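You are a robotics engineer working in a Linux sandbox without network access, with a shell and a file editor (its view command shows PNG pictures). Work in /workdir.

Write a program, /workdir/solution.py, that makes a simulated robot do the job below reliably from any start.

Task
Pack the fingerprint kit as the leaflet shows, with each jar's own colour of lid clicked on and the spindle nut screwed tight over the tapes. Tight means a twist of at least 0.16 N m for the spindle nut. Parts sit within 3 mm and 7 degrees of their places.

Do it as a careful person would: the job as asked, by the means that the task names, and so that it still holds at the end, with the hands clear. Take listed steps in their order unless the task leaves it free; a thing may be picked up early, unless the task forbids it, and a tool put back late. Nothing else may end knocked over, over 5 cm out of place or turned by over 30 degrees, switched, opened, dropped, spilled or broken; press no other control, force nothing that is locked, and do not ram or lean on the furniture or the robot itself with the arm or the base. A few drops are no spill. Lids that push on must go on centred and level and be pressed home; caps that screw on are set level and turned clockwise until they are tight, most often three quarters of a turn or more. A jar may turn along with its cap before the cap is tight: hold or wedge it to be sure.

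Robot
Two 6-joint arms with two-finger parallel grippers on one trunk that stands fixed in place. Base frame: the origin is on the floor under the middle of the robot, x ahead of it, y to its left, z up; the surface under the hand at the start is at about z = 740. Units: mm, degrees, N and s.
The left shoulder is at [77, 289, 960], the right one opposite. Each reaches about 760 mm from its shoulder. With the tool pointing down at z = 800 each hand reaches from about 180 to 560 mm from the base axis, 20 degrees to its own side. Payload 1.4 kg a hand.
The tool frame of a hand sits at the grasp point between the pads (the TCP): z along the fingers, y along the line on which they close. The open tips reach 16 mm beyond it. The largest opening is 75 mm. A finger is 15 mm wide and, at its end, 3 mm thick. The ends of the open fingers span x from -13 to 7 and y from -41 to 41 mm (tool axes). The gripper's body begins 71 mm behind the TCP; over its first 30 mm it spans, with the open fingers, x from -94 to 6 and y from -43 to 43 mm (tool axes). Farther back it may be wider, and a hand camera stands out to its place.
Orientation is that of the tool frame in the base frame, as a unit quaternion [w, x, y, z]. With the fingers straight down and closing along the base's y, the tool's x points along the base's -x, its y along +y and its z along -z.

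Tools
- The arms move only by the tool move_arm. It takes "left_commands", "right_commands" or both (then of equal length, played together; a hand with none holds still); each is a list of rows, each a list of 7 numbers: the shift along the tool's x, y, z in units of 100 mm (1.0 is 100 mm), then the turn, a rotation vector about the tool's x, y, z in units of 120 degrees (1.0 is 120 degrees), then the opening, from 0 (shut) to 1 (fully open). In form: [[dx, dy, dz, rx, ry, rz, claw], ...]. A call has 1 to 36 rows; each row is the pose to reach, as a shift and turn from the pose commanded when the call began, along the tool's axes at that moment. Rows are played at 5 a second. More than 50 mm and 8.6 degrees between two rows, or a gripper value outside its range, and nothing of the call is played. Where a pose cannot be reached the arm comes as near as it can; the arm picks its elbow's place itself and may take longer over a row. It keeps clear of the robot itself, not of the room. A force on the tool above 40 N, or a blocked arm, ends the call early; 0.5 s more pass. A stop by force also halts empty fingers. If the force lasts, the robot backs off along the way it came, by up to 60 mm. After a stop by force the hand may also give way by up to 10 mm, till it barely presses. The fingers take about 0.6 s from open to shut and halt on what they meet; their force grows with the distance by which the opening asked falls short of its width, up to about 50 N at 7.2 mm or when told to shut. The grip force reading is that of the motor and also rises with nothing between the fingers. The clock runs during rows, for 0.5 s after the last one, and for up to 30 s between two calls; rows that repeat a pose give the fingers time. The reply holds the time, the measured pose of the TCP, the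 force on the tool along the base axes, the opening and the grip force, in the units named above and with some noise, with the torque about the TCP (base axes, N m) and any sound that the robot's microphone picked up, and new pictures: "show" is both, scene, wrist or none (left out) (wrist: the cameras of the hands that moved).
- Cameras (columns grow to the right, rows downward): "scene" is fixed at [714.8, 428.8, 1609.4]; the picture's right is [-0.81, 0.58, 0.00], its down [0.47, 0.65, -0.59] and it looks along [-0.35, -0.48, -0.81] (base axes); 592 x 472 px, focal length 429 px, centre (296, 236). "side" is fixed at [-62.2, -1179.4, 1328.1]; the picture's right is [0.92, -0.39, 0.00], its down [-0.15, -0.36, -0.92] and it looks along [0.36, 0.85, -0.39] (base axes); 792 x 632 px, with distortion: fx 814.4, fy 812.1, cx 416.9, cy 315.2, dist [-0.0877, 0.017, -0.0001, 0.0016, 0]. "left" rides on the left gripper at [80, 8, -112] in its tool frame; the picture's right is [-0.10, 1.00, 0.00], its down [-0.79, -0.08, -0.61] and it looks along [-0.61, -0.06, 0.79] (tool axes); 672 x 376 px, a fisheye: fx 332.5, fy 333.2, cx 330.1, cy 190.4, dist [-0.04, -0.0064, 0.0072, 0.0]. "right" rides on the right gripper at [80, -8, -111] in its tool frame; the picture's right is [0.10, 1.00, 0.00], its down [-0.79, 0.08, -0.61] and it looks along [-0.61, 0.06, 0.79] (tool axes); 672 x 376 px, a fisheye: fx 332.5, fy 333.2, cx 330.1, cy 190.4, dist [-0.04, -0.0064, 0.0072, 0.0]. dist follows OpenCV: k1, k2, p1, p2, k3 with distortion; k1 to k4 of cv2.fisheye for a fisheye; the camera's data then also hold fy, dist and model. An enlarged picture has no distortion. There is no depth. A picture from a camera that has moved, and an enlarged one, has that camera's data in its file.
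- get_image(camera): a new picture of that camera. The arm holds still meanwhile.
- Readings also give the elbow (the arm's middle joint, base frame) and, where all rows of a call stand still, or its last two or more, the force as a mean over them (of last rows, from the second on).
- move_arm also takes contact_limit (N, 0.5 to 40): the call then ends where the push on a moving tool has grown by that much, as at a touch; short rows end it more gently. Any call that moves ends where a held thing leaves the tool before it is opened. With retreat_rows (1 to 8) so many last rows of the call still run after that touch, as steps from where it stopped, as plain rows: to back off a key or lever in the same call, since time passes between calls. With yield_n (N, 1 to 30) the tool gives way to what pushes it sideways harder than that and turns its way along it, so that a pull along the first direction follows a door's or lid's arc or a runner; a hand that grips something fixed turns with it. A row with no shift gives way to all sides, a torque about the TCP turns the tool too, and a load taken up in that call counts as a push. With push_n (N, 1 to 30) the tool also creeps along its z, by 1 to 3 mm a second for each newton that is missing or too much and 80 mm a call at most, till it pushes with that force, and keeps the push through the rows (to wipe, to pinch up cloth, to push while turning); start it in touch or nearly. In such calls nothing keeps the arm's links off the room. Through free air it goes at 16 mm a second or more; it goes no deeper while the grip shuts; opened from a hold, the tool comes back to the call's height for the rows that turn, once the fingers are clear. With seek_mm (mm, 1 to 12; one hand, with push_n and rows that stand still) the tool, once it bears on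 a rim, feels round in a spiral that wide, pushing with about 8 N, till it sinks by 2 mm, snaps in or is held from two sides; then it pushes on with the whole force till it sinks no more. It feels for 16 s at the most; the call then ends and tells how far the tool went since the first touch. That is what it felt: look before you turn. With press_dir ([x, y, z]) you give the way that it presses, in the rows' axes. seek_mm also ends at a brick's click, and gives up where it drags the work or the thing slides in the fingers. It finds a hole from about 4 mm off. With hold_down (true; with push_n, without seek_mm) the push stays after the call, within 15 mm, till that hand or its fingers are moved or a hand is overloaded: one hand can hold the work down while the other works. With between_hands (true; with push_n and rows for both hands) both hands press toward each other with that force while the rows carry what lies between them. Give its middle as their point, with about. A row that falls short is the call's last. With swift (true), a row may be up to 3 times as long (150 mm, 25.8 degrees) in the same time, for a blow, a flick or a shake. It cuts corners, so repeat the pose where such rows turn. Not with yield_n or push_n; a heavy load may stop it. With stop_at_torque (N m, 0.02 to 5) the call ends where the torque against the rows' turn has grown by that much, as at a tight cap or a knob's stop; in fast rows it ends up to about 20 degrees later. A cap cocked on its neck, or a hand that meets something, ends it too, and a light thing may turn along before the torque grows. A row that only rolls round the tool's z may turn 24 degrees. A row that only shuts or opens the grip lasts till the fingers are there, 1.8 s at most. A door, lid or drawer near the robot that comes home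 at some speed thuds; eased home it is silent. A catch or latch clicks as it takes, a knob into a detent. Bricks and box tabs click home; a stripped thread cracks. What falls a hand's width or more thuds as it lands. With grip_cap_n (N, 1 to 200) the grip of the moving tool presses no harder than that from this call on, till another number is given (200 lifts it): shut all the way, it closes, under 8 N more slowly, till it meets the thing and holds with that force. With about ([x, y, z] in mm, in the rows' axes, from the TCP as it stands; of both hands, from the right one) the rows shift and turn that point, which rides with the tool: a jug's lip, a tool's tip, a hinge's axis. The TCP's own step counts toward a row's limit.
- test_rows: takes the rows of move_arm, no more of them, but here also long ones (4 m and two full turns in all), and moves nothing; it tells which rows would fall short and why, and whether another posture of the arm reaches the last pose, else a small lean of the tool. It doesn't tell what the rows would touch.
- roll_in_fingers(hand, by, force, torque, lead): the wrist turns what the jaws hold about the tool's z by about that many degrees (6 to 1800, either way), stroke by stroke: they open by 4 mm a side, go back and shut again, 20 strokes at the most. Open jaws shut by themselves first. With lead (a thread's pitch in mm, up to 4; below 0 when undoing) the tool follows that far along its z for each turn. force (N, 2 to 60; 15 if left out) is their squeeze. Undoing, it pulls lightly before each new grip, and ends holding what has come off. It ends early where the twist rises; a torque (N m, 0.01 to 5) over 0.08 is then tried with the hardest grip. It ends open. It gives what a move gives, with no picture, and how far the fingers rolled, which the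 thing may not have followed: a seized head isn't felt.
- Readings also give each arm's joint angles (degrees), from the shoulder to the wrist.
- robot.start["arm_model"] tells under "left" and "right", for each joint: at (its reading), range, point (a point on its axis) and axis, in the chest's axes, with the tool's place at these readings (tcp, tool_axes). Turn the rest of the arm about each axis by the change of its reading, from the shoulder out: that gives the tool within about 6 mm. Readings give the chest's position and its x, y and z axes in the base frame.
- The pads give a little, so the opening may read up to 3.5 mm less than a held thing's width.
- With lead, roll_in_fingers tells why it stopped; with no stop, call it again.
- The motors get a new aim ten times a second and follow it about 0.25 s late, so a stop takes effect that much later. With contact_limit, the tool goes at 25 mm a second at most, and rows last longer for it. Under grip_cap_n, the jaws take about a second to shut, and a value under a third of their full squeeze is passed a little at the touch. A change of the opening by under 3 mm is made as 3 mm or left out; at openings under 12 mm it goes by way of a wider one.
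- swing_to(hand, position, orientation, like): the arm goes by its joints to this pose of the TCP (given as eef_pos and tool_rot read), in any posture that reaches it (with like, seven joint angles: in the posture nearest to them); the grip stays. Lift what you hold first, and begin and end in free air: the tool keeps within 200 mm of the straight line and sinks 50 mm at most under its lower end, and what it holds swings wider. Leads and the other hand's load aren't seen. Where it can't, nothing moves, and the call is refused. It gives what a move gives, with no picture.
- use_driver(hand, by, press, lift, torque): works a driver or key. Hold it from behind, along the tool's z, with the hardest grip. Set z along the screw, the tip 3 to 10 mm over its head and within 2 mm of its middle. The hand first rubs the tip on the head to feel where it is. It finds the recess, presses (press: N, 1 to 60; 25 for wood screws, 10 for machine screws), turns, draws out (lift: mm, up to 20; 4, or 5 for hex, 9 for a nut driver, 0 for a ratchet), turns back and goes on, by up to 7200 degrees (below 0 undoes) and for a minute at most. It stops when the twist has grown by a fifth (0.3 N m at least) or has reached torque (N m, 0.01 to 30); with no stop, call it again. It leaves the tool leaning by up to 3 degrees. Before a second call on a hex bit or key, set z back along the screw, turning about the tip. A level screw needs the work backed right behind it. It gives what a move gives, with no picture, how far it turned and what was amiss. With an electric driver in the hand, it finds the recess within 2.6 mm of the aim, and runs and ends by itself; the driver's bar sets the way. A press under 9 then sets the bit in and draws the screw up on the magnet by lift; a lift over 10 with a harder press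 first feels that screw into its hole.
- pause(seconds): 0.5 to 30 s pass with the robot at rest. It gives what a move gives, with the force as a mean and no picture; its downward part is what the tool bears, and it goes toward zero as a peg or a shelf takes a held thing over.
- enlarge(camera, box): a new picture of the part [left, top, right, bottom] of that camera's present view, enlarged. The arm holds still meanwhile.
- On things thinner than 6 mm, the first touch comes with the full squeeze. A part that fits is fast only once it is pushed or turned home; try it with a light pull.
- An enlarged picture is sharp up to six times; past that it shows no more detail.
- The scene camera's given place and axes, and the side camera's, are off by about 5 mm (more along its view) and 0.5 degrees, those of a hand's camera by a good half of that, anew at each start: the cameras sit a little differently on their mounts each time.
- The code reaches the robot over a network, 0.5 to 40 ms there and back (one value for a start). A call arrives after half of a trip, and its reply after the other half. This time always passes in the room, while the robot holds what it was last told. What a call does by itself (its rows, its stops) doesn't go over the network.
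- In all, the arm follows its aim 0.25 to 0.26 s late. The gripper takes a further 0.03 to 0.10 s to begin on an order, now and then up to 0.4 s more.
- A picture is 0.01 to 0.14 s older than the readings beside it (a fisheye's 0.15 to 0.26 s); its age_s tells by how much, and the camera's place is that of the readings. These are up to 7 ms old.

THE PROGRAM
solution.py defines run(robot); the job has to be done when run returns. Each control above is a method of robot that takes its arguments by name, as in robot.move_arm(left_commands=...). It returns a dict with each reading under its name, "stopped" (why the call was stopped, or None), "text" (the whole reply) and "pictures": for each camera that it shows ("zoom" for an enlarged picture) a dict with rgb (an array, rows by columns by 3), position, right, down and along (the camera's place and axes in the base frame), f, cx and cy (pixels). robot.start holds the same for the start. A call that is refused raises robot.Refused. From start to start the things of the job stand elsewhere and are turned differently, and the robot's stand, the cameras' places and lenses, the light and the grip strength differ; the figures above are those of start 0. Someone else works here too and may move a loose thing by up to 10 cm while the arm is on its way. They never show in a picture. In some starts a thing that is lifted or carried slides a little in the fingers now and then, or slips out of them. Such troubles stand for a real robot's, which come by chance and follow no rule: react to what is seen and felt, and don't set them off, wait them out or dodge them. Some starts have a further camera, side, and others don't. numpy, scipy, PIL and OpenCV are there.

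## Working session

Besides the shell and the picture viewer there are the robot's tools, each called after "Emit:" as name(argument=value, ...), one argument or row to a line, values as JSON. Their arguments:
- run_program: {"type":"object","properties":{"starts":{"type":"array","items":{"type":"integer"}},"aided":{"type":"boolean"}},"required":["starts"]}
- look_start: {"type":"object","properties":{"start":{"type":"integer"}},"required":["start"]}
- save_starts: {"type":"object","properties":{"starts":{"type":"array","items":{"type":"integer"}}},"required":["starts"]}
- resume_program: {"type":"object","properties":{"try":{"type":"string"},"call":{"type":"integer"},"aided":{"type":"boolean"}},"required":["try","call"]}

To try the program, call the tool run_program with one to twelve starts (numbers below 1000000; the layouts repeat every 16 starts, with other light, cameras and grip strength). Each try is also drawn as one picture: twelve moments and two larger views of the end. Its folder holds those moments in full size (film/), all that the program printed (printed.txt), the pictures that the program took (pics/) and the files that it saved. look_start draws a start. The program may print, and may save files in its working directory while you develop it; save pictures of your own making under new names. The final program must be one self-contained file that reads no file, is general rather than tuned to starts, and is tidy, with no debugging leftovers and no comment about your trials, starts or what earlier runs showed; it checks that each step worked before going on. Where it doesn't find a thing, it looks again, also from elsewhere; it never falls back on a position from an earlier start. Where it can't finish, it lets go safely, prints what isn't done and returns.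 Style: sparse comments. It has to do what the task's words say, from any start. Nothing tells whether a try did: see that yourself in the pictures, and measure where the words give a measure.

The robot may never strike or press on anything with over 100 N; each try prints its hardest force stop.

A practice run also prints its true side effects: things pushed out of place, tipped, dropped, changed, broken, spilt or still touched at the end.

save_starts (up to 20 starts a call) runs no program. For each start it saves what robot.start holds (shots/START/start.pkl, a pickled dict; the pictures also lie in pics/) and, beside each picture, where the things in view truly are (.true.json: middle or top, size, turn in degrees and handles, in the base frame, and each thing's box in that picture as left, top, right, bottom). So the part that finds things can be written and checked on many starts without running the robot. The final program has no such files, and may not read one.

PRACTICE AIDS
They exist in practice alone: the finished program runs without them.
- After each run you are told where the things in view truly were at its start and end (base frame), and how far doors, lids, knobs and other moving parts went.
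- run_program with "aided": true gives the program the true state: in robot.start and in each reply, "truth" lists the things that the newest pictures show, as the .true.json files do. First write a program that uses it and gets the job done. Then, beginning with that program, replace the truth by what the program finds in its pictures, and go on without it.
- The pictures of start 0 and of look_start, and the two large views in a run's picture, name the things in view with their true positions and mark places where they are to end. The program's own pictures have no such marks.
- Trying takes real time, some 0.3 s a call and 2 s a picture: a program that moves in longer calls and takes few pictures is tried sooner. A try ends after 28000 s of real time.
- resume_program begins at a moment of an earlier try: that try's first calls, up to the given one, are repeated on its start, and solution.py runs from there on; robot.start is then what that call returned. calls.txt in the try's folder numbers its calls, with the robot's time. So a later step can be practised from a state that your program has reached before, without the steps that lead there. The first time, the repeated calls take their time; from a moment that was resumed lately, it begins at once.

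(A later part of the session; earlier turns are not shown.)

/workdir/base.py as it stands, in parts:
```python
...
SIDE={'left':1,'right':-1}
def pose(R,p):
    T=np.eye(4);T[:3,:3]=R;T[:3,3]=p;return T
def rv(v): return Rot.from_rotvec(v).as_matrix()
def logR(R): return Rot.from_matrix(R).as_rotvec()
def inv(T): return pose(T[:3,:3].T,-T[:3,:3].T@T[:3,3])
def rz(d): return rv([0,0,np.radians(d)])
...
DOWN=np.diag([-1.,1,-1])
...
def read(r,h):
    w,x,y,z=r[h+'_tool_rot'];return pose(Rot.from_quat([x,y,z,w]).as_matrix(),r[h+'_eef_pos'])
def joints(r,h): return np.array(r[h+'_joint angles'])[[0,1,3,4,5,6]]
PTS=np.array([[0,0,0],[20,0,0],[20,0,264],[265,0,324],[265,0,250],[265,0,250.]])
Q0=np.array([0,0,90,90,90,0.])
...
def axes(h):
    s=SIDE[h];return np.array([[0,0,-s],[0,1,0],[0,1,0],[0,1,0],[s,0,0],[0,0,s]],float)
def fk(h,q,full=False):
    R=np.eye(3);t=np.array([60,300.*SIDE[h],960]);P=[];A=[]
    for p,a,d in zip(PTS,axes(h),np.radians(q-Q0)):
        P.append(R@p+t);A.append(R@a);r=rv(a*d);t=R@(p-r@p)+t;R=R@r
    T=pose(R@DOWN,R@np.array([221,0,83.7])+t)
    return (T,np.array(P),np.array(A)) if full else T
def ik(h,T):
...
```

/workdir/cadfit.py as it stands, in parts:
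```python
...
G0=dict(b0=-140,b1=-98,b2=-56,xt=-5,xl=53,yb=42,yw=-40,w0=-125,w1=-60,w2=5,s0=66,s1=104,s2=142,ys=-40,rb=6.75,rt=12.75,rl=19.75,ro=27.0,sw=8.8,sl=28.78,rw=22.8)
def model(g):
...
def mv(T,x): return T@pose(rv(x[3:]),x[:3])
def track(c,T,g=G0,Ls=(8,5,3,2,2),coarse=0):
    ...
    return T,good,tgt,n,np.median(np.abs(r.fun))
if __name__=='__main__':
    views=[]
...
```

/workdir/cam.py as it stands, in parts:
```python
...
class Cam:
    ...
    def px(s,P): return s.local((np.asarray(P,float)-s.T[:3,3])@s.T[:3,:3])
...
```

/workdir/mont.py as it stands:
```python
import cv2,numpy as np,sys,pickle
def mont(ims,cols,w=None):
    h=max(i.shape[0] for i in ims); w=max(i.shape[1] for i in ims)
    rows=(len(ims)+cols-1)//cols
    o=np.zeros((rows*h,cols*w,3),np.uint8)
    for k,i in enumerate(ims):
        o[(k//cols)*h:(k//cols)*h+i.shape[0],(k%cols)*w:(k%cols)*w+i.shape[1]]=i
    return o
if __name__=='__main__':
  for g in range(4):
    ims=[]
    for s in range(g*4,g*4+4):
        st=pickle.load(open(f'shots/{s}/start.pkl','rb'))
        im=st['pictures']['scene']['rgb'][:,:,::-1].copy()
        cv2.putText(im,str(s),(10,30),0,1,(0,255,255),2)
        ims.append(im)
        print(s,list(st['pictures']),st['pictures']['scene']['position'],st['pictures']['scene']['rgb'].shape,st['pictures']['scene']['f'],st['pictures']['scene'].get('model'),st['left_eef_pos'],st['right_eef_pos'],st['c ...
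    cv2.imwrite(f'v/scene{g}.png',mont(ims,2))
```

Emit:
run_program(
  starts=[5,9,2],
  aided=true,
)

```text
start 5: the program ran to its end; ended at 171 s after 76 calls; force stops 0; side effects: none; picture: runs/007_start5/film.png
truly, at the start (base frame, mm): kit caddy middle [553.0, 1.0, 788.0], turned 90.0 degrees; powder jar middle [371.0, 307.0, 763.0], turned -6.0 degrees; powder jar middle [336.0, 464.0, 763.0], turned 40.0 degrees; powder jar middle [699.0, 342.0, 763.0], turned 39.0 degrees; powder brush middle [507.0, 330.0, 813.0], turned -121.0 degrees; powder brush middle [453.0, 242.0, 813.0], turned -121.0 degrees; magnetic wand middle [480.0, 286.0, 797.0], turned -121.0 degrees; card pack middle [523.0, -340.0, 781.0], turned -83.0 degrees; card pack middle [529.0, -387.0, 781.0], turned -83.0 degrees; ink box middle [517.0, -292.0, 781.0], turned -83.0 degrees; ultraviolet torch middle [598.0, -213.0, 783.0], turned 41.0 degrees; brass loupe middle [388.0, -370.0, 762.0], turned -27.0 degrees; lifting tape roll middle [351.0, -44.0, 752.0], turned -6.0 degrees; lifting tape roll middle [417.0, -258.0, 752.0], turned 94.0 degrees; jar lid middle [610.0, 356.0, 747.0], turned -153.0 degrees; jar lid middle [308.0, 236.0, 747.0], turned 135.0 degrees
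truly, at the end (base frame, mm): kit caddy middle [553.0, 1.0, 788.0], turned 90.0 degrees; powder jar middle [371.0, 307.0, 763.0], turned -6.0 degrees; powder jar middle [336.0, 464.0, 763.0], turned 40.0 degrees; powder jar middle [699.0, 342.0, 763.0], turned 39.0 degrees; powder brush middle [507.0, 330.0, 813.0], turned -121.0 degrees; powder brush middle [453.0, 242.0, 813.0], turned -121.0 degrees; magnetic wand middle [480.0, 286.0, 797.0], turned -121.0 degrees; card pack middle [523.0, -340.0, 781.0], turned -83.0 degrees; card pack middle [529.0, -387.0, 781.0], turned -83.0 degrees; ink box middle [517.0, -292.0, 781.0], turned -83.0 degrees; ultraviolet torch middle [598.0, -213.0, 783.0], turned 41.0 degrees; brass loupe middle [388.0, -370.0, 762.0], turned -27.0 degrees; lifting tape roll middle [351.0, -44.0, 752.0], turned -6.0 degrees; lifting tape roll middle [417.0, -258.0, 752.0], turned 94.0 degrees; jar lid middle [610.0, 356.0, 747.0], turned -153.0 degrees; jar lid middle [308.0, 236.0, 747.0], turned 135.0 degrees
rt 123.44343948364258

start 9: the program ran to its end; ended at 189 s after 76 calls; force stops 0; side effects: none; picture: runs/007_start9/film.png
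truly, at the start (base frame, mm): kit caddy middle [356.0, -18.0, 788.0], turned -90.0 degrees; powder jar middle [594.0, 66.0, 763.0], turned 18.0 degrees; powder jar middle [636.0, 437.0, 763.0], turned -166.0 degrees; powder jar middle [473.0, 401.0, 763.0], turned 89.0 degrees; powder brush middle [565.0, 318.0, 813.0], turned -83.0 degrees; powder brush middle [578.0, 215.0, 813.0], turned -83.0 degrees; magnetic wand middle [571.0, 266.0, 797.0], turned -83.0 degrees; card pack middle [555.0, -340.0, 781.0], turned -90.0 degrees; card pack middle [555.0, -388.0, 781.0], turned -90.0 degrees; ink box middle [555.0, -292.0, 781.0], turned -90.0 degrees; ultraviolet torch middle [404.0, -307.0, 783.0], turned 15.0 degrees; brass loupe middle [644.0, -230.0, 762.0], turned -74.0 degrees; lifting tape roll middle [341.0, -446.0, 752.0], turned 156.0 degrees; lifting tape roll middle [545.0, -172.0, 752.0], turned 99.0 degrees; jar lid middle [293.0, 252.0, 747.0], turned 33.0 degrees; jar lid middle [417.0, 212.0, 747.0], turned -21.0 degrees
truly, at the end (base frame, mm): kit caddy middle [356.0, -18.0, 788.0], turned -90.0 degrees; powder jar middle [594.0, 66.0, 763.0], turned 18.0 degrees; powder jar middle [636.0, 437.0, 763.0], turned -166.0 degrees; powder jar middle [473.0, 401.0, 763.0], turned 89.0 degrees; powder brush middle [565.0, 318.0, 813.0], turned -83.0 degrees; powder brush middle [578.0, 215.0, 813.0], turned -83.0 degrees; magnetic wand middle [571.0, 266.0, 797.0], turned -83.0 degrees; card pack middle [555.0, -340.0, 781.0], turned -90.0 degrees; card pack middle [555.0, -388.0, 781.0], turned -90.0 degrees; ink box middle [555.0, -292.0, 781.0], turned -90.0 degrees; ultraviolet torch middle [404.0, -307.0, 783.0], turned 15.0 degrees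; brass loupe middle [644.0, -230.0, 762.0], turned -74.0 degrees; lifting tape roll middle [341.0, -446.0, 752.0], turned 156.0 degrees; lifting tape roll middle [545.0, -172.0, 752.0], turned 99.0 degrees; jar lid middle [293.0, 252.0, 747.0], turned 33.0 degrees; jar lid middle [417.0, 212.0, 747.0], turned -21.0 degrees
rt 130.7306079864502

start 2: the program ran to its end; ended at 169 s after 76 calls; force stops 0; side effects: none; picture: runs/007_start2/film.png
truly, at the start (base frame, mm): kit caddy middle [481.0, -86.0, 788.0], turned -87.0 degrees; powder jar middle [310.0, -34.0, 763.0], turned -91.0 degrees; powder jar middle [380.0, 157.0, 763.0], turned 69.0 degrees; powder jar middle [332.0, 50.0, 763.0], turned -22.0 degrees; powder brush middle [573.0, 254.0, 813.0], turned -109.0 degrees; powder brush middle [538.0, 156.0, 813.0], turned -109.0 degrees; magnetic wand middle [556.0, 205.0, 797.0], turned -109.0 degrees; card pack middle [551.0, -418.0, 781.0], turned -88.0 degrees; card pack middle [553.0, -466.0, 781.0], turned -88.0 degrees; ink box middle [550.0, -370.0, 781.0], turned -88.0 degrees; ultraviolet torch middle [547.0, -546.0, 783.0], turned -129.0 degrees; brass loupe middle [322.0, -279.0, 762.0], turned -85.0 degrees; lifting tape roll middle [661.0, -351.0, 752.0], turned 177.0 degrees; lifting tape roll middle [452.0, -401.0, 752.0], turned 12.0 degrees; jar lid middle [629.0, 52.0, 747.0], turned -69.0 degrees; jar lid middle [295.0, 241.0, 747.0], turned -149.0 degrees
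truly, at the end (base frame, mm): kit caddy middle [481.0, -86.0, 788.0], turned -87.0 degrees; powder jar middle [310.0, -34.0, 763.0], turned -91.0 degrees; powder jar middle [380.0, 157.0, 763.0], turned 69.0 degrees; powder jar middle [332.0, 50.0, 763.0], turned -22.0 degrees; powder brush middle [573.0, 254.0, 813.0], turned -109.0 degrees; powder brush middle [538.0, 156.0, 813.0], turned -109.0 degrees; magnetic wand middle [556.0, 205.0, 797.0], turned -109.0 degrees; card pack middle [551.0, -418.0, 781.0], turned -88.0 degrees; card pack middle [553.0, -466.0, 781.0], turned -88.0 degrees; ink box middle [550.0, -370.0, 781.0], turned -88.0 degrees; ultraviolet torch middle [547.0, -546.0, 783.0], turned -129.0 degrees; brass loupe middle [322.0, -279.0, 762.0], turned -85.0 degrees; lifting tape roll middle [661.0, -351.0, 752.0], turned 177.0 degrees; lifting tape roll middle [452.0, -401.0, 752.0], turned 12.0 degrees; jar lid middle [629.0, 52.0, 747.0], turned -69.0 degrees; jar lid middle [295.0, 241.0, 747.0], turned -149.0 degrees
rt 125.87189936637878
```

```bash
cd /workdir; cat > an2.py <<'E'
from cadfit import *
out={}
for run in ('007_start5','007_start9','007_start2'):
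    L=pickle.load(open(f'runs/{run}/log.pkl','rb'));t=L[0][2]['truth'][0];W=pose(rz(t['yaw']),[*t['centre'][:2],770])
    for h in SIDE:
        D=[];prev=None;dq=np.zeros(6)
        for name,k,r,cmd in L[1:]:
            if h in r.get('pictures',{}) and h+'_eef_pos' in r and k[h+'_commands'][-1][-1]==1:
                c=Cam(r['pictures'][h]);M=read(r,h);q=ik(h,M)
                T,good,tgt,n,e=track(c,M@inv(fk(h,q+dq))@W,coarse=44)
                Tt=W@inv(T)@M;qt=ik(h,Tt)
                if len(good)>200 and e<.2 and qt is not None:
                    D.append(dict(M=M,Tt=Tt,q=q,qt=qt,qc=ik(h,cmd[h]),rows=k[h+'_commands'],cmd=cmd[h],mount=inv(M)@c.T,n=len(good),F=r[h+'_force'],tq=r[h+'_ft_torque']));dq=np.median([d['qt']-d['q'] for d in D],0)
                else: print('bad',len(good),e)
        out[run,h]=(W,D);E=np.array([d['qt']-d['q'] for d in D]);print(run,h,len(D),E.mean(0),E.std(0),D[0]['mount'][:3,3])
pickle.dump(out,open('cal1.pkl','wb'))
for d in out['007_start9','right'][1]: print(d['q'],d['qt']-d['q'],d['qc']-d['q'])
E
python3 an2.py
```

```text
007_start5 left 27 [ 0.46 -2.68  5.21 -5.22  0.12  0.98] [0.19 0.73 1.61 1.11 0.27 0.22] [  80.71    8.08 -110.95]
007_start5 right 27 [-0.05 -0.02  1.71 -0.67  0.31  0.22] [0.19 0.55 1.04 0.53 0.12 0.14] [  79.26   -8.57 -111.89]
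007_start9 left 27 [ 1.45  0.22  0.69 -2.13  2.51  0.77] [0.3  0.27 0.35 0.35 0.21 0.36] [  80.55    8.4  -110.74]
bad 194 0.11213571137431023
bad 188 0.10510932137835288
007_start9 right 25 [ 2.07 -0.9   1.69 -2.3   2.42 -3.42] [0.5  0.54 0.55 0.5  0.38 0.44] [  78.93   -8.49 -112.41]Traceback (most recent call last):
  File "/workdir/an2.py", line 10, in <module>
    T,good,tgt,n,e=track(c,M@inv(fk(h,q+dq))@W,coarse=44)
                                      ~^~~
TypeError: unsupported operand type(s) for +: 'NoneType' and 'float'
```

```bash
cd /workdir; cat > an2.py <<'E'
from cadfit import *
def ikn(h,T,q):
    r=least_squares(lambda q:(lambda E:np.r_[E[:3,3],logR(E[:3,:3])*150])(inv(T)@fk(h,q)),q);return r.x
out={}
for run in ('007_start5','007_start9','007_start2'):
    L=pickle.load(open(f'runs/{run}/log.pkl','rb'));t=L[0][2]['truth'][0];W=pose(rz(t['yaw']),[*t['centre'][:2],770])
    for h in SIDE:
        D=[];dq=np.zeros(6);C=None
        for name,k,r,cmd in L[1:]:
            if h in r.get('pictures',{}) and h+'_eef_pos' in r and k[h+'_commands'][-1][-1]==1:
                c=Cam(r['pictures'][h]);M=read(r,h);q=ikn(h,M,joints(r,h))
                T,good,tgt,n,e=track(c,M@inv(fk(h,q+dq))@W,coarse=44)
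                Tt=W@inv(T)@M;qt=ikn(h,Tt,q)
                path=[ikn(h,C@pose(rv(np.radians(np.array(x[3:6])*120)),np.array(x[:3])*100),q) for x in k[h+'_commands'][-9:-4]]
                if len(good)>170 and e<.2:
                    D.append(dict(M=M,Tt=Tt,q=q,qt=qt,qc=ikn(h,cmd[h],q),path=np.array(path),mount=inv(M)@c.T,n=len(good),F=r[h+'_force'],tq=r[h+'_ft_torque'],CT=inv(c.T)@T));dq=np.median([d['qt']-d['q'] for d in D],0)
                else: print('bad',len(good),e)
            C=cmd[h]
        out[run,h]=(W,D);E=np.array([d['qt']-d['q'] for d in D]);print(run,h,len(D),E.mean(0),E.std(0),D[0]['mount'][:3,3])
pickle.dump(out,open('cal1.pkl','wb'))
E
python3 an2.py; cat > an3.py <<'E'
from cadfit import *
out=pickle.load(open('cal1.pkl','rb'))
def grav(h,q):
    T,P,A=fk(h,q,True)
    pts=[(P[1]+P[2])/2,(P[2]+P[3])/2,P[3],P[4],(T@[-44,0,-100,1])[:3]];m=[1.2,1,.4,.4,.9];fr=[1,2,3,4,5]
    return np.array([sum(mm*9.81*np.cross(p-P[j],[0,0,-1])@A[j] for p,mm,f in zip(pts,m,fr) if f>=j)/1000 for j in range(6)])
for run in ('007_start5','007_start9','007_start2'):
    DD=[(h,d) for h in SIDE for d in out[run,h][1]];W=out[run,'left'][0]
    for h,d in DD:
        d['g']=grav(h,d['q']);d['dir']=np.clip((d['path'][-1]-d['path'][-2])/.5,-1,1)
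    for use in ('o','og','ogb','ogbs'):
        def f(x):
            o=[];Wx=mv(W,np.r_[x[:3],0,0,x[3]])
            for h,d in DD:
                y=x[4:].reshape(2,5,6)[int(h=='right')]
                q=d['q']+y[0]+y[1]*d['g']*('g' in use)+y[2]*d['dir']*('b' in use)+y[4]*(d['q']-[0,30,90,60,90,0])/100*('s' in use)
                Cw=Wx@inv(d['CT']);E=inv(fk(h,q))@Cw@inv(mv(d['mount'],y[3]*[1,1,1,.017,.017,.017]))
                o.append(np.r_[E[:3,3],np.degrees(logR(E[:3,:3]))*3])
            return np.r_[np.ravel(o),x[:4]/[.5,.5,5,.008],x[4:]/np.tile(np.repeat([5,2,1,3,3],6)*np.r_[[1]*21,.1,.1,.1,[1]*6],2)]
        r=least_squares(f,np.zeros(64),x_scale='jac');R=r.fun[:6*len(DD)].reshape(-1,6)
        print(run,use,'rms',R.std(0)/[1,1,1,3,3,3],'W',r.x[:4])
        if use=='ogb': print(r.x[4:].reshape(2,30)[:,:24].reshape(2,4,6))
print(np.array([d['g'] for h,d in DD]).mean(0),np.array([d['g'] for h,d in DD]).std(0))
E
python3 an3.py
```

```text
007_start5 left 27 [ 0.47 -2.68  5.21 -5.22  0.12  0.98] [0.19 0.73 1.61 1.11 0.27 0.22] [  80.71    8.08 -110.95]
007_start5 right 27 [-0.05 -0.01  1.7  -0.67  0.31  0.22] [0.19 0.54 1.01 0.52 0.12 0.14] [  79.26   -8.57 -111.89]
007_start9 left 27 [ 1.45  0.21  0.71 -2.14  2.51  0.77] [0.3  0.26 0.35 0.35 0.2  0.36] [  80.55    8.4  -110.74]
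007_start9 right 27 [ 2.06 -0.89  1.71 -2.31  2.45 -3.46] [0.49 0.52 0.54 0.48 0.39 0.45] [  78.93   -8.49 -112.41]
007_start2 left 27 [-1.01  3.44 -4.15  4.    0.32 -0.2 ] [0.29 1.56 3.26 1.71 0.32 0.33] [  79.86    8.68 -110.98]
007_start2 right 27 [-1.    4.55 -4.1   5.45  0.98  2.09] [0.76 0.44 1.33 1.37 0.34 0.82] [  79.83   -8.72 -112.38]
007_start5 o rms [0.95 1.03 1.26 0.19 0.08 0.14] W [-1.28 -1.66  6.05 -0.01]
007_start5 og rms [0.84 1.01 0.87 0.14 0.11 0.13] W [-0.61 -0.83  6.65 -0.01]
007_start5 ogb rms [0.6  0.82 0.68 0.13 0.11 0.1 ] W [-0.49 -0.65  7.08 -0.01]
[[[ 0.35 -4.64  1.66 -2.56 -0.51  0.4 ]
  [ 0.    0.21  0.11  0.05  2.05 -0.  ]
  [-0.17 -0.02  0.07  0.09 -0.09 -0.01]
  [ 0.18 -1.15  1.51 -0.17  0.43  0.33]]

 [[-0.13  0.36 -0.73  0.81  0.37  0.55]
  [ 0.    0.    0.05  0.3   0.47  0.  ]
  [-0.13 -0.01  0.04  0.04 -0.06 -0.  ]
  [ 0.79  0.34 -2.    0.05 -0.01 -0.02]]]
007_start5 ogbs rms [0.49 0.56 0.58 0.12 0.09 0.09] W [-0.2  -0.3   7.37 -0.01]
007_start9 o rms [1.   1.01 0.78 0.25 0.24 0.22] W [ 0.43  1.56 -2.53  0.01]
007_start9 og rms [0.93 1.07 0.72 0.25 0.19 0.22] W [ 0.3   1.35 -2.68  0.01]
007_start9 ogb rms [0.75 0.93 0.69 0.25 0.19 0.18] W [ 0.19  1.39 -2.08  0.01]
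[[[ 1.18 -0.08  2.16 -2.37  2.22  0.88]
  [-0.    0.03 -0.18  0.49  0.68 -0.  ]
  [-0.14  0.03  0.06  0.01  0.05  0.07]
  [-0.56  1.04  2.75 -0.27  0.28  0.23]]

 [[ 1.62 -0.36 -0.98 -2.91  2.14 -4.22]
  [ 0.    0.04  0.4   0.09  1.15 -0.  ]
  [-0.12 -0.04 -0.02 -0.06  0.03 -0.03]
  [ 1.84 -0.5  -3.46  0.12  0.02 -0.04]]]
007_start9 ogbs rms [0.67 0.83 0.65 0.25 0.18 0.19] W [ 0.18  1.64 -0.68  0.01]
007_start2 o rms [2.26 2.29 1.66 0.3  0.33 0.44] W [ 2.05 -6.86  9.08 -0.  ]
007_start2 og rms [2.01 2.33 1.32 0.31 0.41 0.46] W [ 1.75 -4.76  0.09  0.  ]
007_start2 ogb rms [1.84 2.23 1.36 0.26 0.42 0.45] W [ 1.56 -4.39 -0.32  0.  ]
[[[ -0.22   2.61  -2.54   2.68   0.7    0.65]
  [  0.    -0.08   0.24   0.08   0.91  -0.  ]
  [ -0.1   -0.08  -0.04  -0.06   0.07   0.01]
  [  2.66  -0.48   1.85   0.05  -0.15  -0.2 ]]

 [[ -1.26   4.54 -11.81   6.45   1.22   1.84]
  [  0.    -0.21   1.46  -0.43  -2.07  -0.  ]
  [ -0.04  -0.03   0.09   0.03   0.71  -0.03]
  [ -1.1   -5.91   3.5    0.38   0.17   0.17]]]
007_start2 ogbs rms [1.18 1.65 0.9  0.27 0.35 0.5 ] W [ 0.26 -1.77  3.15  0.  ]
[ 0.    9.84  5.78  0.47  0.06 -0.  ] [0.   2.5  0.16 0.17 0.16 0.  ]
```

```bash
cd /workdir; cat > an4.py <<'E'
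from cadfit import *
import sys
out=pickle.load(open('cal1.pkl','rb'))
def fkg(h,q,g):
    R=np.eye(3);t=np.array([60,300.*SIDE[h],960])
    for p,a,d,e in zip(PTS,axes(h),np.radians(q-Q0),g):
        r=rv(e[3:]/57.3);t=R@(p-r@p+e[:3])+t;R=R@r
        r=rv(a*d);t=R@(p-r@p)+t;R=R@r
    return pose(R@DOWN,R@np.array([221,0,83.7])+t)
for run in ('007_start2','007_start9','007_start5'):
  for h in SIDE:
    D=out[run,h][1];W=out[run,'left'][0]
    for d in D: d['dir']=np.clip((d['path'][-1]-d['path'][-2])/.5,-1,1)
    for use in ('ob','obB','obs','obc','obg'):
        def f(x):
            o=[];Wx=mv(W,np.r_[x[:3],0,0,x[3]]);y=x[4:].reshape(-1,6)
            g=y[6:12]*('g' in use)
            if 'B' in use: g[0]=y[6]
            for d in D:
                q=d['q']+y[0]+y[1]*d['dir']+y[3]*(d['q']-[0,30,90,60,90,0])/100*('s' in use)+('c' in use)*(y[4]*np.sin(np.radians(d['q'])*2)+y[5]*np.cos(np.radians(d['q'])*2))
                E=inv(fkg(h,q,g))@Wx@inv(d['CT'])@inv(mv(d['mount'],y[2]*[1,1,1,.017,.017,.017]))
                o.append(np.r_[E[:3,3],np.degrees(logR(E[:3,:3]))*3])
            return np.r_[np.ravel(o),x[:4]/[.5,.5,2,.008],(y/np.array([[5]*6,[1]*6,[3,3,3,.3,.3,.3],[3]*6,[2]*6,[2]*6]+[[3,3,3,1,1,1]]*6)).ravel()]
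        r=least_squares(f,np.zeros(76),x_scale='jac',loss='soft_l1',max_nfev=8);R=r.fun[:6*len(D)].reshape(-1,6);y=r.x[4:].reshape(-1,6)
        print(run,h,use,'rms',R.std(0)/[1,1,1,3,3,3],y[0],{'ob':y[1],'obB':y[6],'obs':y[3]}.get(use,''))
        if use=='ob' and run=='007_start2' and h=='right':
            for d,e in zip(D,R): print('   ',d['q'].round(),e/[1,1,1,3,3,3],d['n'])
E
time python3 an4.py
```

```text
007_start2 left ob rms [0.92 1.45 0.86 0.18 0.25 0.37] [-0.45  1.19  0.1   1.99  0.7   0.62] [-0.12 -0.04 -0.   -0.01  0.02  0.  ]
007_start2 left obB rms [0.86 1.43 0.7  0.18 0.24 0.37] [-0.25  0.52  0.21  2.1   0.4   0.59] [ 6.53 -1.67  0.3   0.6   0.18  0.23]
007_start2 left obs rms [0.94 1.52 0.89 0.35 0.28 0.41] [-0.34  0.54  0.43  1.04  0.61  0.24] [-0.61  0.03 -0.24 -0.06  1.59 -1.11]
007_start2 left obc rms [0.76 1.4  0.65 0.16 0.25 0.36] [-0.34  1.09  0.06  1.12  0.83  0.55] 
007_start2 left obg rms [0.82 1.43 0.56 0.15 0.23 0.37] [-0.09  0.2   0.15  0.63  0.16  0.2 ] 
007_start2 right ob rms [3.01 3.09 3.29 0.88 0.47 0.67] [-0.91  1.33  0.69  2.62  0.63  1.38] [-0.23  0.21  0.14  0.02  0.71 -0.25]
    [ 22.  39.  65.  59.  69. -53.] [11.97 -1.39 -7.93  1.18  0.49  1.87] 327
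    [ 28.   7. 111.  41. 105.  33.] [ 3.    4.27 -0.55  2.06 -0.22 -0.86] 540
    [27. 27. 85. 56. 91.  0.] [ 0.88 -2.38 -4.78  2.41  0.12 -0.39] 486
    [ 39.  19.  97.  47. 117.  45.] [-1.9  -4.44  4.81  4.02 -0.55 -0.91] 543
    [ 13.  20.  94.  50.  66. -54.] [ 1.47 -2.24 -1.54  0.88  0.03 -0.11] 440
    [ 23.  -5. 127.  28. 104.  22.] [ 2.59  0.97  2.53  2.69 -0.49 -1.23] 532
    [21. 36. 73. 67. 92. 18.] [-0.18  2.25 -6.84  2.48 -0.51 -0.73] 510
    [ 18.  23.  89.  50.  67. -46.] [ 2.39 -1.48 -0.84  0.93  0.11  0.06] 387
    [ 27.  31.  76.  59.  80. -44.] [ 7.69 -8.32 -6.26  1.16 -1.57 -0.56] 371
    [25. 29. 79. 64. 81.  1.] [ 2.09  7.75 -4.76  1.11  0.67 -1.13] 496
    [ 16.  32.  78.  57.  60. -67.] [ 1.28 -1.14 -4.54  0.87 -0.16 -0.23] 341
    [ 16.  25.  86.  51.  61. -53.] [ 1.33  0.39 -2.15  0.8  -0.23 -0.03] 346
    [ 13.  28.  89.  47.  60. -59.] [ 1.96 -2.8  -1.48  0.83 -0.    0.13] 397
    [ -3.   9. 113.  40.  59. -51.] [ 1.01 -0.32  1.52  1.04 -0.08  0.11] 515
    [  9.  15. 109.  31.  59. -43.] [ 1.18 -1.72 -0.61  1.45  0.14 -0.24] 427
    [  6.  -9. 136.  23.  87.   9.] [ 0.32  3.58  2.68  2.41 -0.48 -0.75] 524
    [ 37.  24.  91.  50. 106.  61.] [-4.24 -0.82  2.03  2.62 -1.37 -1.93] 509
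    [ -8.  16. 108.  44.  65. -56.] [-1.82  0.16  1.49  0.76 -0.29  0.06] 427
    [ 30.  23.  88.  49. 101.  39.] [ 2.64  1.42 -0.51  2.94 -0.24 -0.76] 456
    [  7.  11. 114.  38.  72. -38.] [-0.34 -1.24  0.55  1.14  0.24 -0.23] 456
    [-10.  23.  99.  45.  64. -56.] [-2.11  1.31  0.55  0.81 -0.17  0.08] 445
    [ -5.  -1. 125.  32.  69. -27.] [-1.83  3.92  1.8   1.23 -0.45 -0.08] 501
    [ 12.  19. 104.  39.  52. -63.] [ 0.33 -2.16  0.83  0.52 -0.53  0.29] 374
    [ 11.  -4. 129.  24.  94.  23.] [ 0.62  4.13  1.12  2.49 -0.8  -0.89] 540
    [ 21.  -8. 136.  16.  92.  14.] [ 1.51  0.67  4.12  2.59 -0.3  -0.91] 530
    [  4.  -0. 121.  35.  64. -40.] [ 0.81  0.47  1.34  1.24 -0.09 -0.15] 524
    [  4.  -0. 121.  35.  64. -40.] [-0.05  1.21  2.13  0.99 -0.11 -0.09] 525
007_start2 right obB rms [2.79 2.8  3.28 0.56 0.49 0.54] [-0.41  1.21  0.83  2.73  0.5   1.57] [ 6.61  0.24  3.26 -0.14  0.62 -0.41]
007_start2 right obs rms [2.28 2.47 1.16 1.06 0.55 0.5 ] [-0.3   0.83  0.26  1.74  0.95  1.47] [-3.46 -4.78 -1.58 -1.38  2.52 -3.11]
007_start2 right obc rms [1.96 1.9  1.07 0.28 0.4  0.53] [-0.36  1.07  0.15  1.99  1.23  2.14] 
007_start2 right obg rms [3.24 2.98 3.18 0.4  0.37 0.72] [-0.19  0.41  0.22  0.72  0.22  0.8 ] 
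007_start9 left ob rms [0.47 0.51 0.64 0.14 0.2  0.14] [ 1.34  0.22  0.42 -1.66  2.17  0.08] [-0.15  0.02  0.02  0.02  0.08  0.05]
007_start9 left obB rms [0.45 0.48 0.32 0.19 0.18 0.1 ] [ 0.45  0.53  0.1  -1.34  1.75  0.29] [-4.95  0.67 -2.71  0.22 -0.51 -0.25]
007_start9 left obs rms [0.36 0.5  0.5  0.11 0.23 0.1 ] [ 1.22 -0.48  0.27 -0.82  2.08 -0.01] [ 0.41  0.46 -0.78 -1.94 -1.19 -0.22]
007_start9 left obc rms [0.47 0.55 0.52 0.15 0.18 0.11] [ 0.62 -0.06  0.04 -0.63  1.79  0.06] 
007_start9 left obg rms [0.37 0.45 0.3  0.09 0.16 0.09] [ 0.56  0.41  0.06 -0.89  1.52 -0.  ] 
007_start9 right ob rms [0.84 0.5  0.83 0.18 0.25 0.18] [ 2.42  0.15  0.51 -2.27  2.29 -4.98] [-0.1  -0.05 -0.05 -0.05  0.06 -0.01]
007_start9 right obB rms [0.47 0.54 0.36 0.12 0.15 0.09] [ 0.56  0.3   0.26 -1.99  1.39 -4.75] [-5.76  2.03 -3.2  -0.56 -0.84  0.48]
007_start9 right obs rms [0.96 0.66 0.77 0.2  0.2  0.18] [ 1.15 -0.34  0.01 -1.08  2.22 -4.45] [ 0.99  1.16 -0.2  -2.31 -1.62  0.14]
007_start9 right obc rms [0.7  0.61 0.7  0.3  0.45 0.21] [ 0.64 -0.02 -0.01 -0.44  0.87 -3.98] 
007_start9 right obg rms [0.36 0.54 0.33 0.1  0.13 0.09] [ 0.26  0.14  0.03 -0.58  0.54 -2.92] 
007_start5 left ob rms [0.68 0.7  1.11 0.16 0.07 0.14] [-0.1  -0.32  1.14 -3.55 -0.48  0.24] [-0.14 -0.05  0.01  0.05 -0.08  0.  ]
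007_start5 left obB rms [0.73 0.67 1.05 0.14 0.06 0.14] [ 0.12 -0.28  0.22 -2.85 -0.69  0.18] [-14.83   3.54  -1.93   0.33   0.06  -0.1 ]
007_start5 left obs rms [0.65 0.59 0.74 0.13 0.08 0.09] [-0.21 -1.58  0.89 -2.4  -0.45  0.07] [ 1.19  0.37 -1.33 -2.37 -0.76 -0.03]
007_start5 left obc rms [0.57 0.59 0.75 0.15 0.08 0.1 ] [ 0.02 -0.63  0.51 -1.12 -0.42  0.07] 
007_start5 left obg rms [0.67 0.73 0.77 0.1  0.07 0.09] [-0.03 -0.07  0.19 -1.53 -0.43 -0.07] 
007_start5 right ob rms [0.49 0.57 0.51 0.09 0.08 0.1 ] [-0.05  0.41 -0.03  0.5   0.37  0.56] [-0.13 -0.01  0.05  0.05 -0.05 -0.  ]
007_start5 right obB rms [0.48 0.55 0.47 0.09 0.08 0.1 ] [ 0.02  0.37 -0.09  0.53  0.25  0.6 ] [ 0.16 -1.01 -2.46 -0.17 -0.    0.  ]
007_start5 right obs rms [0.48 0.56 0.54 0.09 0.08 0.08] [-0.14  0.42  0.02  0.47  0.37  0.53] [ 0.36 -0.53 -0.48 -0.54 -0.58  0.05]
007_start5 right obc rms [0.45 0.48 0.54 0.08 0.07 0.08] [-0.21 -0.2   0.58  0.17  0.69  0.52] 
007_start5 right obg rms [0.44 0.48 0.47 0.07 0.08 0.09] [-0.09  0.63 -0.11  0.4   0.12  0.47] 
real	1m28.966s
user	1m50.526s
sys	0m0.072s
```

```bash
cd /workdir; cat > an5.py <<'E'
from cadfit import *
import sys
out=pickle.load(open('cal1.pkl','rb'))
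def grav(h,q):
    T,P,A=fk(h,q,True)
    pts=[(P[1]+P[2])/2,(P[2]+P[3])/2,P[3],P[4],(T@[-44,0,-100,1])[:3]];m=[1.2,1,.4,.4,.9];fr=[1,2,3,4,5]
    return np.array([sum(mm*9.81*np.cross(p-P[j],[0,0,-1])@A[j] for p,mm,f in zip(pts,m,fr) if f>=j)/1000 for j in range(6)])
def tw(p,at):
    return np.block([[np.eye(3),np.cross(np.eye(3),at-p).T/57.3],[np.zeros((3,3)),np.eye(3)]])
def feats(d,use):
    q=np.radians(d['q']);F=[(np.ones(6),4)]
    if 'b' in use: F+=[(d['dir'],.3)]
    if 'g' in use: F+=[(d['g'],1)]
    if 's' in use: F+=[(q-np.radians([0,30,90,60,90,0]),2)]
    if '1' in use: F+=[(np.sin(q),2),(np.cos(q),2)]
    if '2' in use: F+=[(np.sin(2*q),1),(np.cos(2*q),1)]
    if '4' in use: F+=[(np.sin(4*q),.5),(np.cos(4*q),.5)]
    return F
def fit(run,h,use,show=False):
    D=out[run,h][1];W=out[run,'left'][0];n=len(feats(D[0],use));x=np.zeros(6*n+18)
    pr=np.r_[np.repeat([s for _,s in feats(D[0],use)],6),3,3,3,.3,.3,.3,.5,.5,3,.01,.01,.5,np.array([5,5,5,1,1,1])*(1 if 'B' in use else 1e-3)]
    B=np.array([60,300*SIDE[h],920.])
    for it in range(4):
        A=[];r=[]
        for d in D:
            F=np.array([f for f,_ in feats(d,use)]);q=d['q']+(F*x[:6*n].reshape(n,6)).sum(0)
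            T,P,Ax=fk(h,q,True);m,w,bs=x[6*n:].reshape(3,6)
            Bm=pose(np.eye(3),B+bs[:3])@pose(rv(bs[3:]/57.3),[0,0,0])@pose(np.eye(3),-B)
            C=Bm@T@d['mount']@pose(rv(m[3:]/57.3),m[:3]);Wx=pose(rv(w[3:]/57.3)@W[:3,:3],W[:3,3]+w[:3]);O=Wx@inv(d['CT'])
            at=T[:3,3];E=O@inv(C);r.append(np.r_[E[:3,:3]@at+E[:3,3]-at,logR(E[:3,:3])*57.3])
            J=np.r_[np.cross(Ax,at-P).T/57.3,Ax.T]
            A.append(np.hstack([J*f for f in F]+[tw(C[:3,3],at)@np.kron(np.eye(2),C[:3,:3]),-tw(W[:3,3],at),tw(B,at)]))
        wt=np.tile([2,2,2,10,10,10],len(D));A=np.vstack(A)*wt[:,None];rr=np.ravel(r)*wt
        x+=np.linalg.solve(A.T@A+np.diag(pr**-2.),A.T@rr-x/pr**2)
    if show:
        print(x.reshape(-1,6))
    return np.sqrt((np.array(r)**2).mean(0)),np.array(r)
for (run,h),(W,D) in out.items():
    for d in D: d['g']=grav(h,d['q']);d['dir']=np.clip((d['path'][-1]-d['path'][-2])/.5,-1,1)
if __name__=='__main__':
  for use in ('b','bB','bg','bs','b1','b2','bg1','bg2','bg124B'):
    print(use.ljust(7),' | '.join('%.2f %.2f'%(np.linalg.norm(e[:3]),np.linalg.norm(e[3:])) for e in [fit(run,h,use)[0] for run,h in out]))
  e,r=fit('007_start2','right','bg1',True)
  for d,x in zip(out['007_start2','right'][1],r): print(d['q'].round(),(d['qt']-d['q']).round(1),x)
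E
time python3 an5.py
```

```text
b       1.76 0.22 | 0.89 0.15 | 0.95 0.24 | 1.35 0.32 | 1.77 0.46 | 3.53 0.66
bB      1.24 0.20 | 0.87 0.15 | 0.74 0.22 | 0.79 0.17 | 1.55 0.46 | 2.69 0.64
bg      1.41 0.20 | 0.88 0.14 | 0.81 0.19 | 1.09 0.25 | 1.83 0.42 | 3.43 0.67
bs      1.13 0.19 | 0.89 0.14 | 0.84 0.16 | 1.17 0.24 | 1.66 0.44 | 2.92 0.69
b1      1.02 0.18 | 0.84 0.12 | 0.79 0.14 | 1.14 0.23 | 1.69 0.41 | 2.76 0.66
b2      1.02 0.18 | 0.84 0.12 | 0.81 0.15 | 1.17 0.23 | 1.72 0.42 | 2.84 0.68
bg1     0.97 0.16 | 0.83 0.12 | 0.77 0.14 | 1.05 0.23 | 1.67 0.40 | 2.71 0.66
bg2     1.00 0.16 | 0.82 0.12 | 0.76 0.14 | 1.05 0.23 | 1.65 0.39 | 2.78 0.67
bg124B  0.86 0.13 | 0.79 0.11 | 0.55 0.11 | 0.61 0.12 | 1.56 0.32 | 2.01 0.55
[[-4.88  3.15 -9.12  3.75  2.55  1.78]
 [ 0.02 -0.03  0.09 -0.05  0.14 -0.17]
 [ 0.   -0.08  1.11  0.08 -1.29 -0.  ]
 [-1.57  0.38 -0.78  3.25 -1.71 -1.17]
 [ 4.62  0.25 -1.18  0.07  0.45  1.05]
 [-0.14 -3.33 -2.76  0.2  -0.23 -0.17]
 [-6.27 -3.07  4.36  0.01 -0.   -0.79]
 [ 0.    0.   -0.   -0.   -0.   -0.  ]]
[ 22.  39.  65.  59.  69. -53.] [-2.2  4.3 -5.7  7.8  1.4  2.9] [-0.41 -6.94  2.15 -0.56  0.58 -1.21]
[ 28.   7. 111.  41. 105.  33.] [-1.5  3.9 -2.6  4.4  0.8  1.6] [-0.97  0.8  -1.52  0.38 -0.03 -0.35]
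[27. 27. 85. 56. 91.  0.] [-1.5  4.2 -4.7  6.5  1.5  1.8] [ 1.35 -0.2  -0.42 -0.57  0.04  0.23]
[ 39.  19.  97.  47. 117.  45.] [-2.3  3.8 -2.7  5.1  1.3  1.6] [-1.84 -1.38 -1.75 -0.32  0.09 -0.32]
[ 13.  20.  94.  50.  66. -54.] [-1.   4.8 -5.   6.2  1.2  2. ] [ 1.91  0.34  1.   -0.14 -0.27  0.28]
[ 23.  -5. 127.  28. 104.  22.] [-1.3  4.2 -1.9  3.3  0.4  1.5] [-0.93  1.11 -1.46  0.16 -0.09  0.35]
[21. 36. 73. 67. 92. 18.] [-0.7  4.8 -6.3  7.3  1.4  2.3] [ 2.34  1.98 -0.87 -0.38 -0.03 -0.01]
[ 18.  23.  89.  50.  67. -46.] [-1.3  4.7 -4.9  6.4  1.2  1.8] [ 1.84 -0.38  0.44 -0.19 -0.17  0.23]
[ 27.  31.  76.  59.  80. -44.] [-3.   3.8 -4.2  5.4 -0.2  0.1] [ 4.67 -4.07 -0.13  1.12 -0.48  1.14]
[25. 29. 79. 64. 81.  1.] [-0.8  4.5 -5.5  7.5  0.7  1.4] [-0.96  4.66  1.1   0.26  0.5   0.95]
[ 16.  32.  78.  57.  60. -67.] [-0.9  5.2 -6.6  7.5  1.3  2. ] [-0.19  1.62  0.82 -0.27  0.16  0.53]
[ 16.  25.  86.  51.  61. -53.] [-1.2  4.8 -5.2  6.6  1.1  1.8] [ 0.18 -0.32 -0.32 -0.13  0.18  0.26]
[ 13.  28.  89.  47.  60. -59.] [-1.   5.  -5.8  7.   1.2  2.1] [ 0.71 -0.3   1.39 -0.19  0.11  0.16]
[ -3.   9. 113.  40.  59. -51.] [-0.2  4.9 -3.9  4.7  1.   3. ] [-0.12  0.54 -0.45  0.09 -0.01 -0.24]
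[  9.  15. 109.  31.  59. -43.] [-0.7  4.6 -4.4  5.8  1.   2.2] [-2.05  0.05  0.88 -0.23  0.31  0.34]
[  6.  -9. 136.  23.  87.   9.] [-0.2  5.  -2.4  3.2  0.8  2.6] [ 1.07  0.63 -0.9   0.09 -0.19 -0.37]
[ 37.  24.  91.  50. 106.  61.] [-2.   3.5 -2.8  4.5  0.8  0. ] [-0.94 -0.89 -1.83  0.05 -0.27  0.85]
[ -8.  16. 108.  44.  65. -56.] [ 0.2  4.8 -4.4  5.1  0.9  3.5] [-0.36  2.23 -0.13  0.23  0.04 -0.39]
[ 30.  23.  88.  49. 101.  39.] [-1.4  3.8 -3.5  5.9  1.3  1.8] [-0.65 -0.86  0.27 -0.2  -0.01 -0.71]
[  7.  11. 114.  38.  72. -38.] [-0.7  4.8 -4.3  5.4  1.   2.4] [ 0.17  0.29  0.07 -0.13  0.14  0.17]
[-10.  23.  99.  45.  64. -56.] [ 0.3  4.6 -5.   5.8  1.   3.6] [-0.82  2.42  1.32  0.24  0.18 -0.4 ]
[ -5.  -1. 125.  32.  69. -27.] [ 0.   4.8 -2.9  3.7  1.1  3.3] [ 1.42  0.44 -0.33  0.15 -0.33 -0.68]
[ 12.  19. 104.  39.  52. -63.] [-1.1  4.9 -5.   6.3  1.1  1.9] [-0.23 -0.58  1.83  0.04  0.13 -0.09]
[ 11.  -4. 129.  24.  94.  23.] [-0.4  4.5 -2.5  3.8  0.7  2.4] [-0.18  0.36  0.08  0.23 -0.17 -0.43]
[ 21.  -8. 136.  16.  92.  14.] [-1.3  4.8 -2.1  3.2  0.6  1.7] [-0.95  0.02 -1.15 -0.19  0.16  0.16]
[  4.  -0. 121.  35.  64. -40.] [-0.5  4.9 -3.3  4.3  1.   2.5] [ 0.74  0.66 -0.51 -0.04 -0.19 -0.04]
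[  4.  -0. 121.  35.  64. -40.] [-0.5  4.9 -3.3  4.3  1.   2.5] [ 1.5   0.81  0.28  0.01 -0.32 -0.12]
real	0m2.298s
user	0m2.718s
sys	0m0.040s
```

```bash
cd /workdir; cat > an6.py <<'E'
from cadfit import *
from mont import mont
out=pickle.load(open('cal1.pkl','rb'))
L=pickle.load(open('runs/007_start2/log.pkl','rb'));h='right'
R=[r for name,k,r,cmd in L[1:] if h in r.get('pictures',{}) and h+'_eef_pos' in r and k[h+'_commands'][-1][-1]==1]
ims=[]
for i in (0,8,9,16):
    d=out['007_start2',h][1][i];c=Cam(R[i]['pictures'][h]);T=c.T@d['CT'];im=c.rgb[:,:,::-1].copy()
    for u in c.px(model(G0)[0]@T[:3,:3].T+T[:3,3]): cv2.circle(im,tuple(np.round(u*16).astype(int)),10,(0,255,255),-1,cv2.LINE_AA,4)
    ims.append(im);print(d['qc']-d['q'],d['F'],d['tq'],R[i]['clock'],R[i]['pictures'][h]['age_s'],R[i]['text'].split('\n')[-1])
cv2.imwrite('v/a.png',mont(ims,2))
E
python3 an6.py
```

```text
[ 3.13  4.1  -5.06  0.36 -6.1  -2.6 ] [-0.3, -30.6, 5.3] [2.97, 0.93, 0.5] 87.0 0.208 chest axes: [[1.0, 0.0, 0.0], [0.0, 1.0, 0.0], [0.0, 0.0, 1.0]]
[ 11.6   19.09 -28.07  13.48   0.33  -0.69] [1.5, -26.5, 6.2] [2.61, 0.46, -0.21] 109.6 0.211 chest axes: [[1.0, 0.0, 0.0], [0.0, 1.0, 0.0], [0.0, 0.0, 1.0]]
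[  9.68  17.57 -26.35   2.79  10.9    6.15] [-12.4, -1.7, 8.5] [0.77, -1.98, 1.14] 112.7 0.18 chest axes: [[1.0, 0.0, 0.0], [0.0, 1.0, 0.0], [0.0, 0.0, 1.0]]
[  9.68  21.15 -31.7   14.49   3.65   1.19] [-4.6, -11.2, -3.4] [0.59, 0.13, -0.17] 128.8 0.18 chest axes: [[1.0, 0.0001, 0.0], [-0.0001, 1.0, 0.0], [0.0, 0.0, 1.0]]
```

View /workdir/v/a.png

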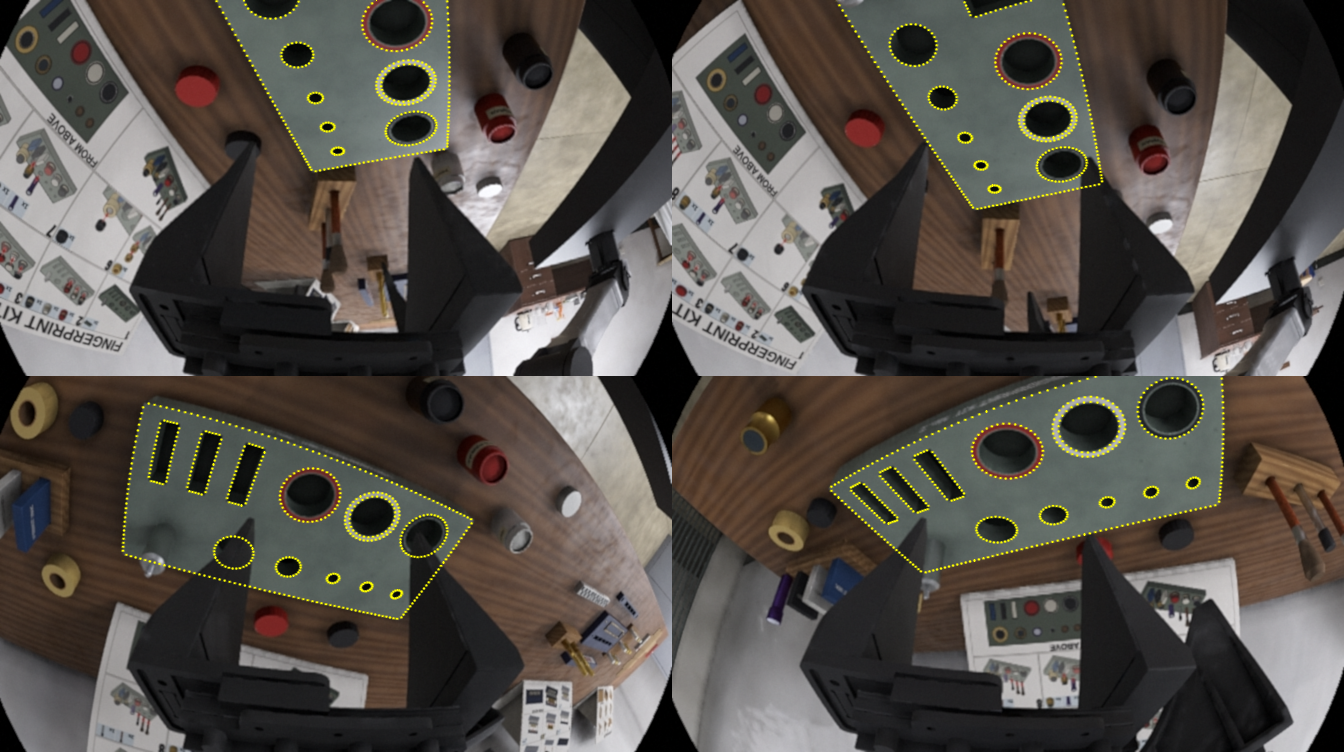

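```bash
cd /workdir; python3 - <<'E'
from cadfit import *
L=pickle.load(open('runs/007_start2/log.pkl','rb'))
seen=set()
for i,(name,k,r,cmd) in enumerate(L):
    if name!='move_arm':continue
    h='left' if 'left_commands' in k else 'right'
    extra=[l for l in r['text'].split('\n') if not any(l.startswith(p) for p in ('clock','left_','right_','chest','left joints','right joints'))]
    e=read(r,h)[:3,3]-cmd[h][:3,3]
    if i<8 or 25<i<46 or extra or r['stopped']: print(i,h,len(k[h+'_commands']),r['clock'],read(r,h)[:3,3],e,r[h+'_force'],r['stopped'],extra)
E
```

```text
1 left 8 2.2 [230.8 502.6 999.2] [ 0.8  2.6 -0.8] [-2.3, -3.3, -2.0] None []
2 right 8 4.3 [ 232.7 -498.1  997.4] [ 2.7  1.9 -2.6] [-3.4, 3.4, -2.5] None []
3 left 19 7.6 [414.1 -97.5 918. ] [  7.74 -15.02   1.54] [-1.3, 0.8, -0.2] None ['left hand out of reach, approached as far as the arm can: row 14 (row 14: joint 4 at its end (1 is at the shoulder); short by 6.0 mm and 1.0 degrees)']
4 left 7 9.5 [403.4 -78.9 920.9] [ 5.04 -3.33  5.15] [-7.7, 9.1, -3.2] None []
5 left 8 11.7 [431.3  30.8 907. ] [ 0.65 -2.91  2.13] [-4.2, 2.8, -1.4] None []
6 left 8 13.8 [424.8 -58.  911.5] [ 4.88 -0.65  3.72] [-5.5, 6.1, -1.2] None []
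7 left 8 15.9 [422.9 -11.  905.7] [ 6.98 -0.64  0.37] [-1.0, 2.0, -0.9] None []
26 left 9 66.0 [ 417.9 -113.8  911.9] [ 2.54 -0.35  2.62] [-6.0, 9.1, -2.1] None []
27 left 9 68.3 [451.2  31.1 914.6] [ 6.85 -0.62 -1.33] [7.5, -5.6, 2.2] None []
28 left 11 71.0 [481.2  17.6 904.9] [ 0.99  2.31 -1.53] [10.0, -4.9, 1.5] None []
29 left 7 72.9 [481.2  17.5 905. ] [ 0.99  2.21 -1.43] [8.9, -5.2, 1.3] None []
31 left 7 75.3 [481.4  17.1 905. ] [ 1.19  1.81 -1.43] [8.8, -5.6, 0.7] None []
33 left 7 77.4 [483.   15.5 907.6] [2.79 0.21 1.17] [2.3, -2.0, 0.3] None []
35 left 7 79.6 [482.3  15.1 907.1] [ 2.09 -0.19  0.67] [-1.0, 0.6, -2.1] None []
37 left 7 81.7 [483.5  14.7 908.9] [ 3.29 -0.59  2.47] [-6.6, 3.5, -1.7] None []
39 left 18 82.9 [498.8   2.7 940.2] [ 268.8 -497.3  -59.8] [-2.4, 0.8, 0.4] None ['left hand out of reach, approached as far as the arm can: row 1 (row 1: joint 4 at its end (1 is at the shoulder); short by 10.0 mm and 2.0 degrees)']
40 right 23 87.0 [498.  -91.8 924.1] [  3.58 -45.99   4.08] [-0.3, -30.6, 5.3] None ['right hand out of reach, approached as far as the arm can: row 18 (row 18: the arm would meet the other arm; short by 20.0 mm and 5.0 degrees)']
41 right 17 91.0 [ 375.9 -151.8  922.4] [-15.4   -2.73   5.15] [-1.9, -2.1, -2.9] None []
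42 right 10 93.5 [ 414.4 -121.1  918.5] [ -8.63 -10.33   6.12] [-4.4, -4.4, -2.1] None []
43 right 10 96.0 [394.1 -86.1 919.7] [ -6.03 -32.91  -0.69] [14.5, -9.1, -3.7] None []
44 right 15 99.5 [ 439.1 -178.3  920.2] [-14.43 -10.46   3.09] [3.2, 1.4, 0.4] None []
45 right 15 103.0 [ 363.9 -194.7  917.6] [-18.3   -2.25   5.2 ] [-3.3, -1.9, -1.7] None []
48 right 8 109.6 [ 448.9 -103.8  928.8] [   9.69 -102.46   18.66] [1.5, -26.5, 6.2] None ['right hand out of reach, approached as far as the arm can: row 2 (row 2: the arm would meet the other arm; short by 20.0 mm and 3.0 degrees)']
56 right 11 128.8 [397.8 -58.4 906.8] [ -9.27 -96.09  10.54] [-4.6, -11.2, -3.4] None ['right hand out of reach, approached as far as the arm can: row 6 (row 6: the arm would meet the other arm; short by 23.0 mm and 2.0 degrees)']
```

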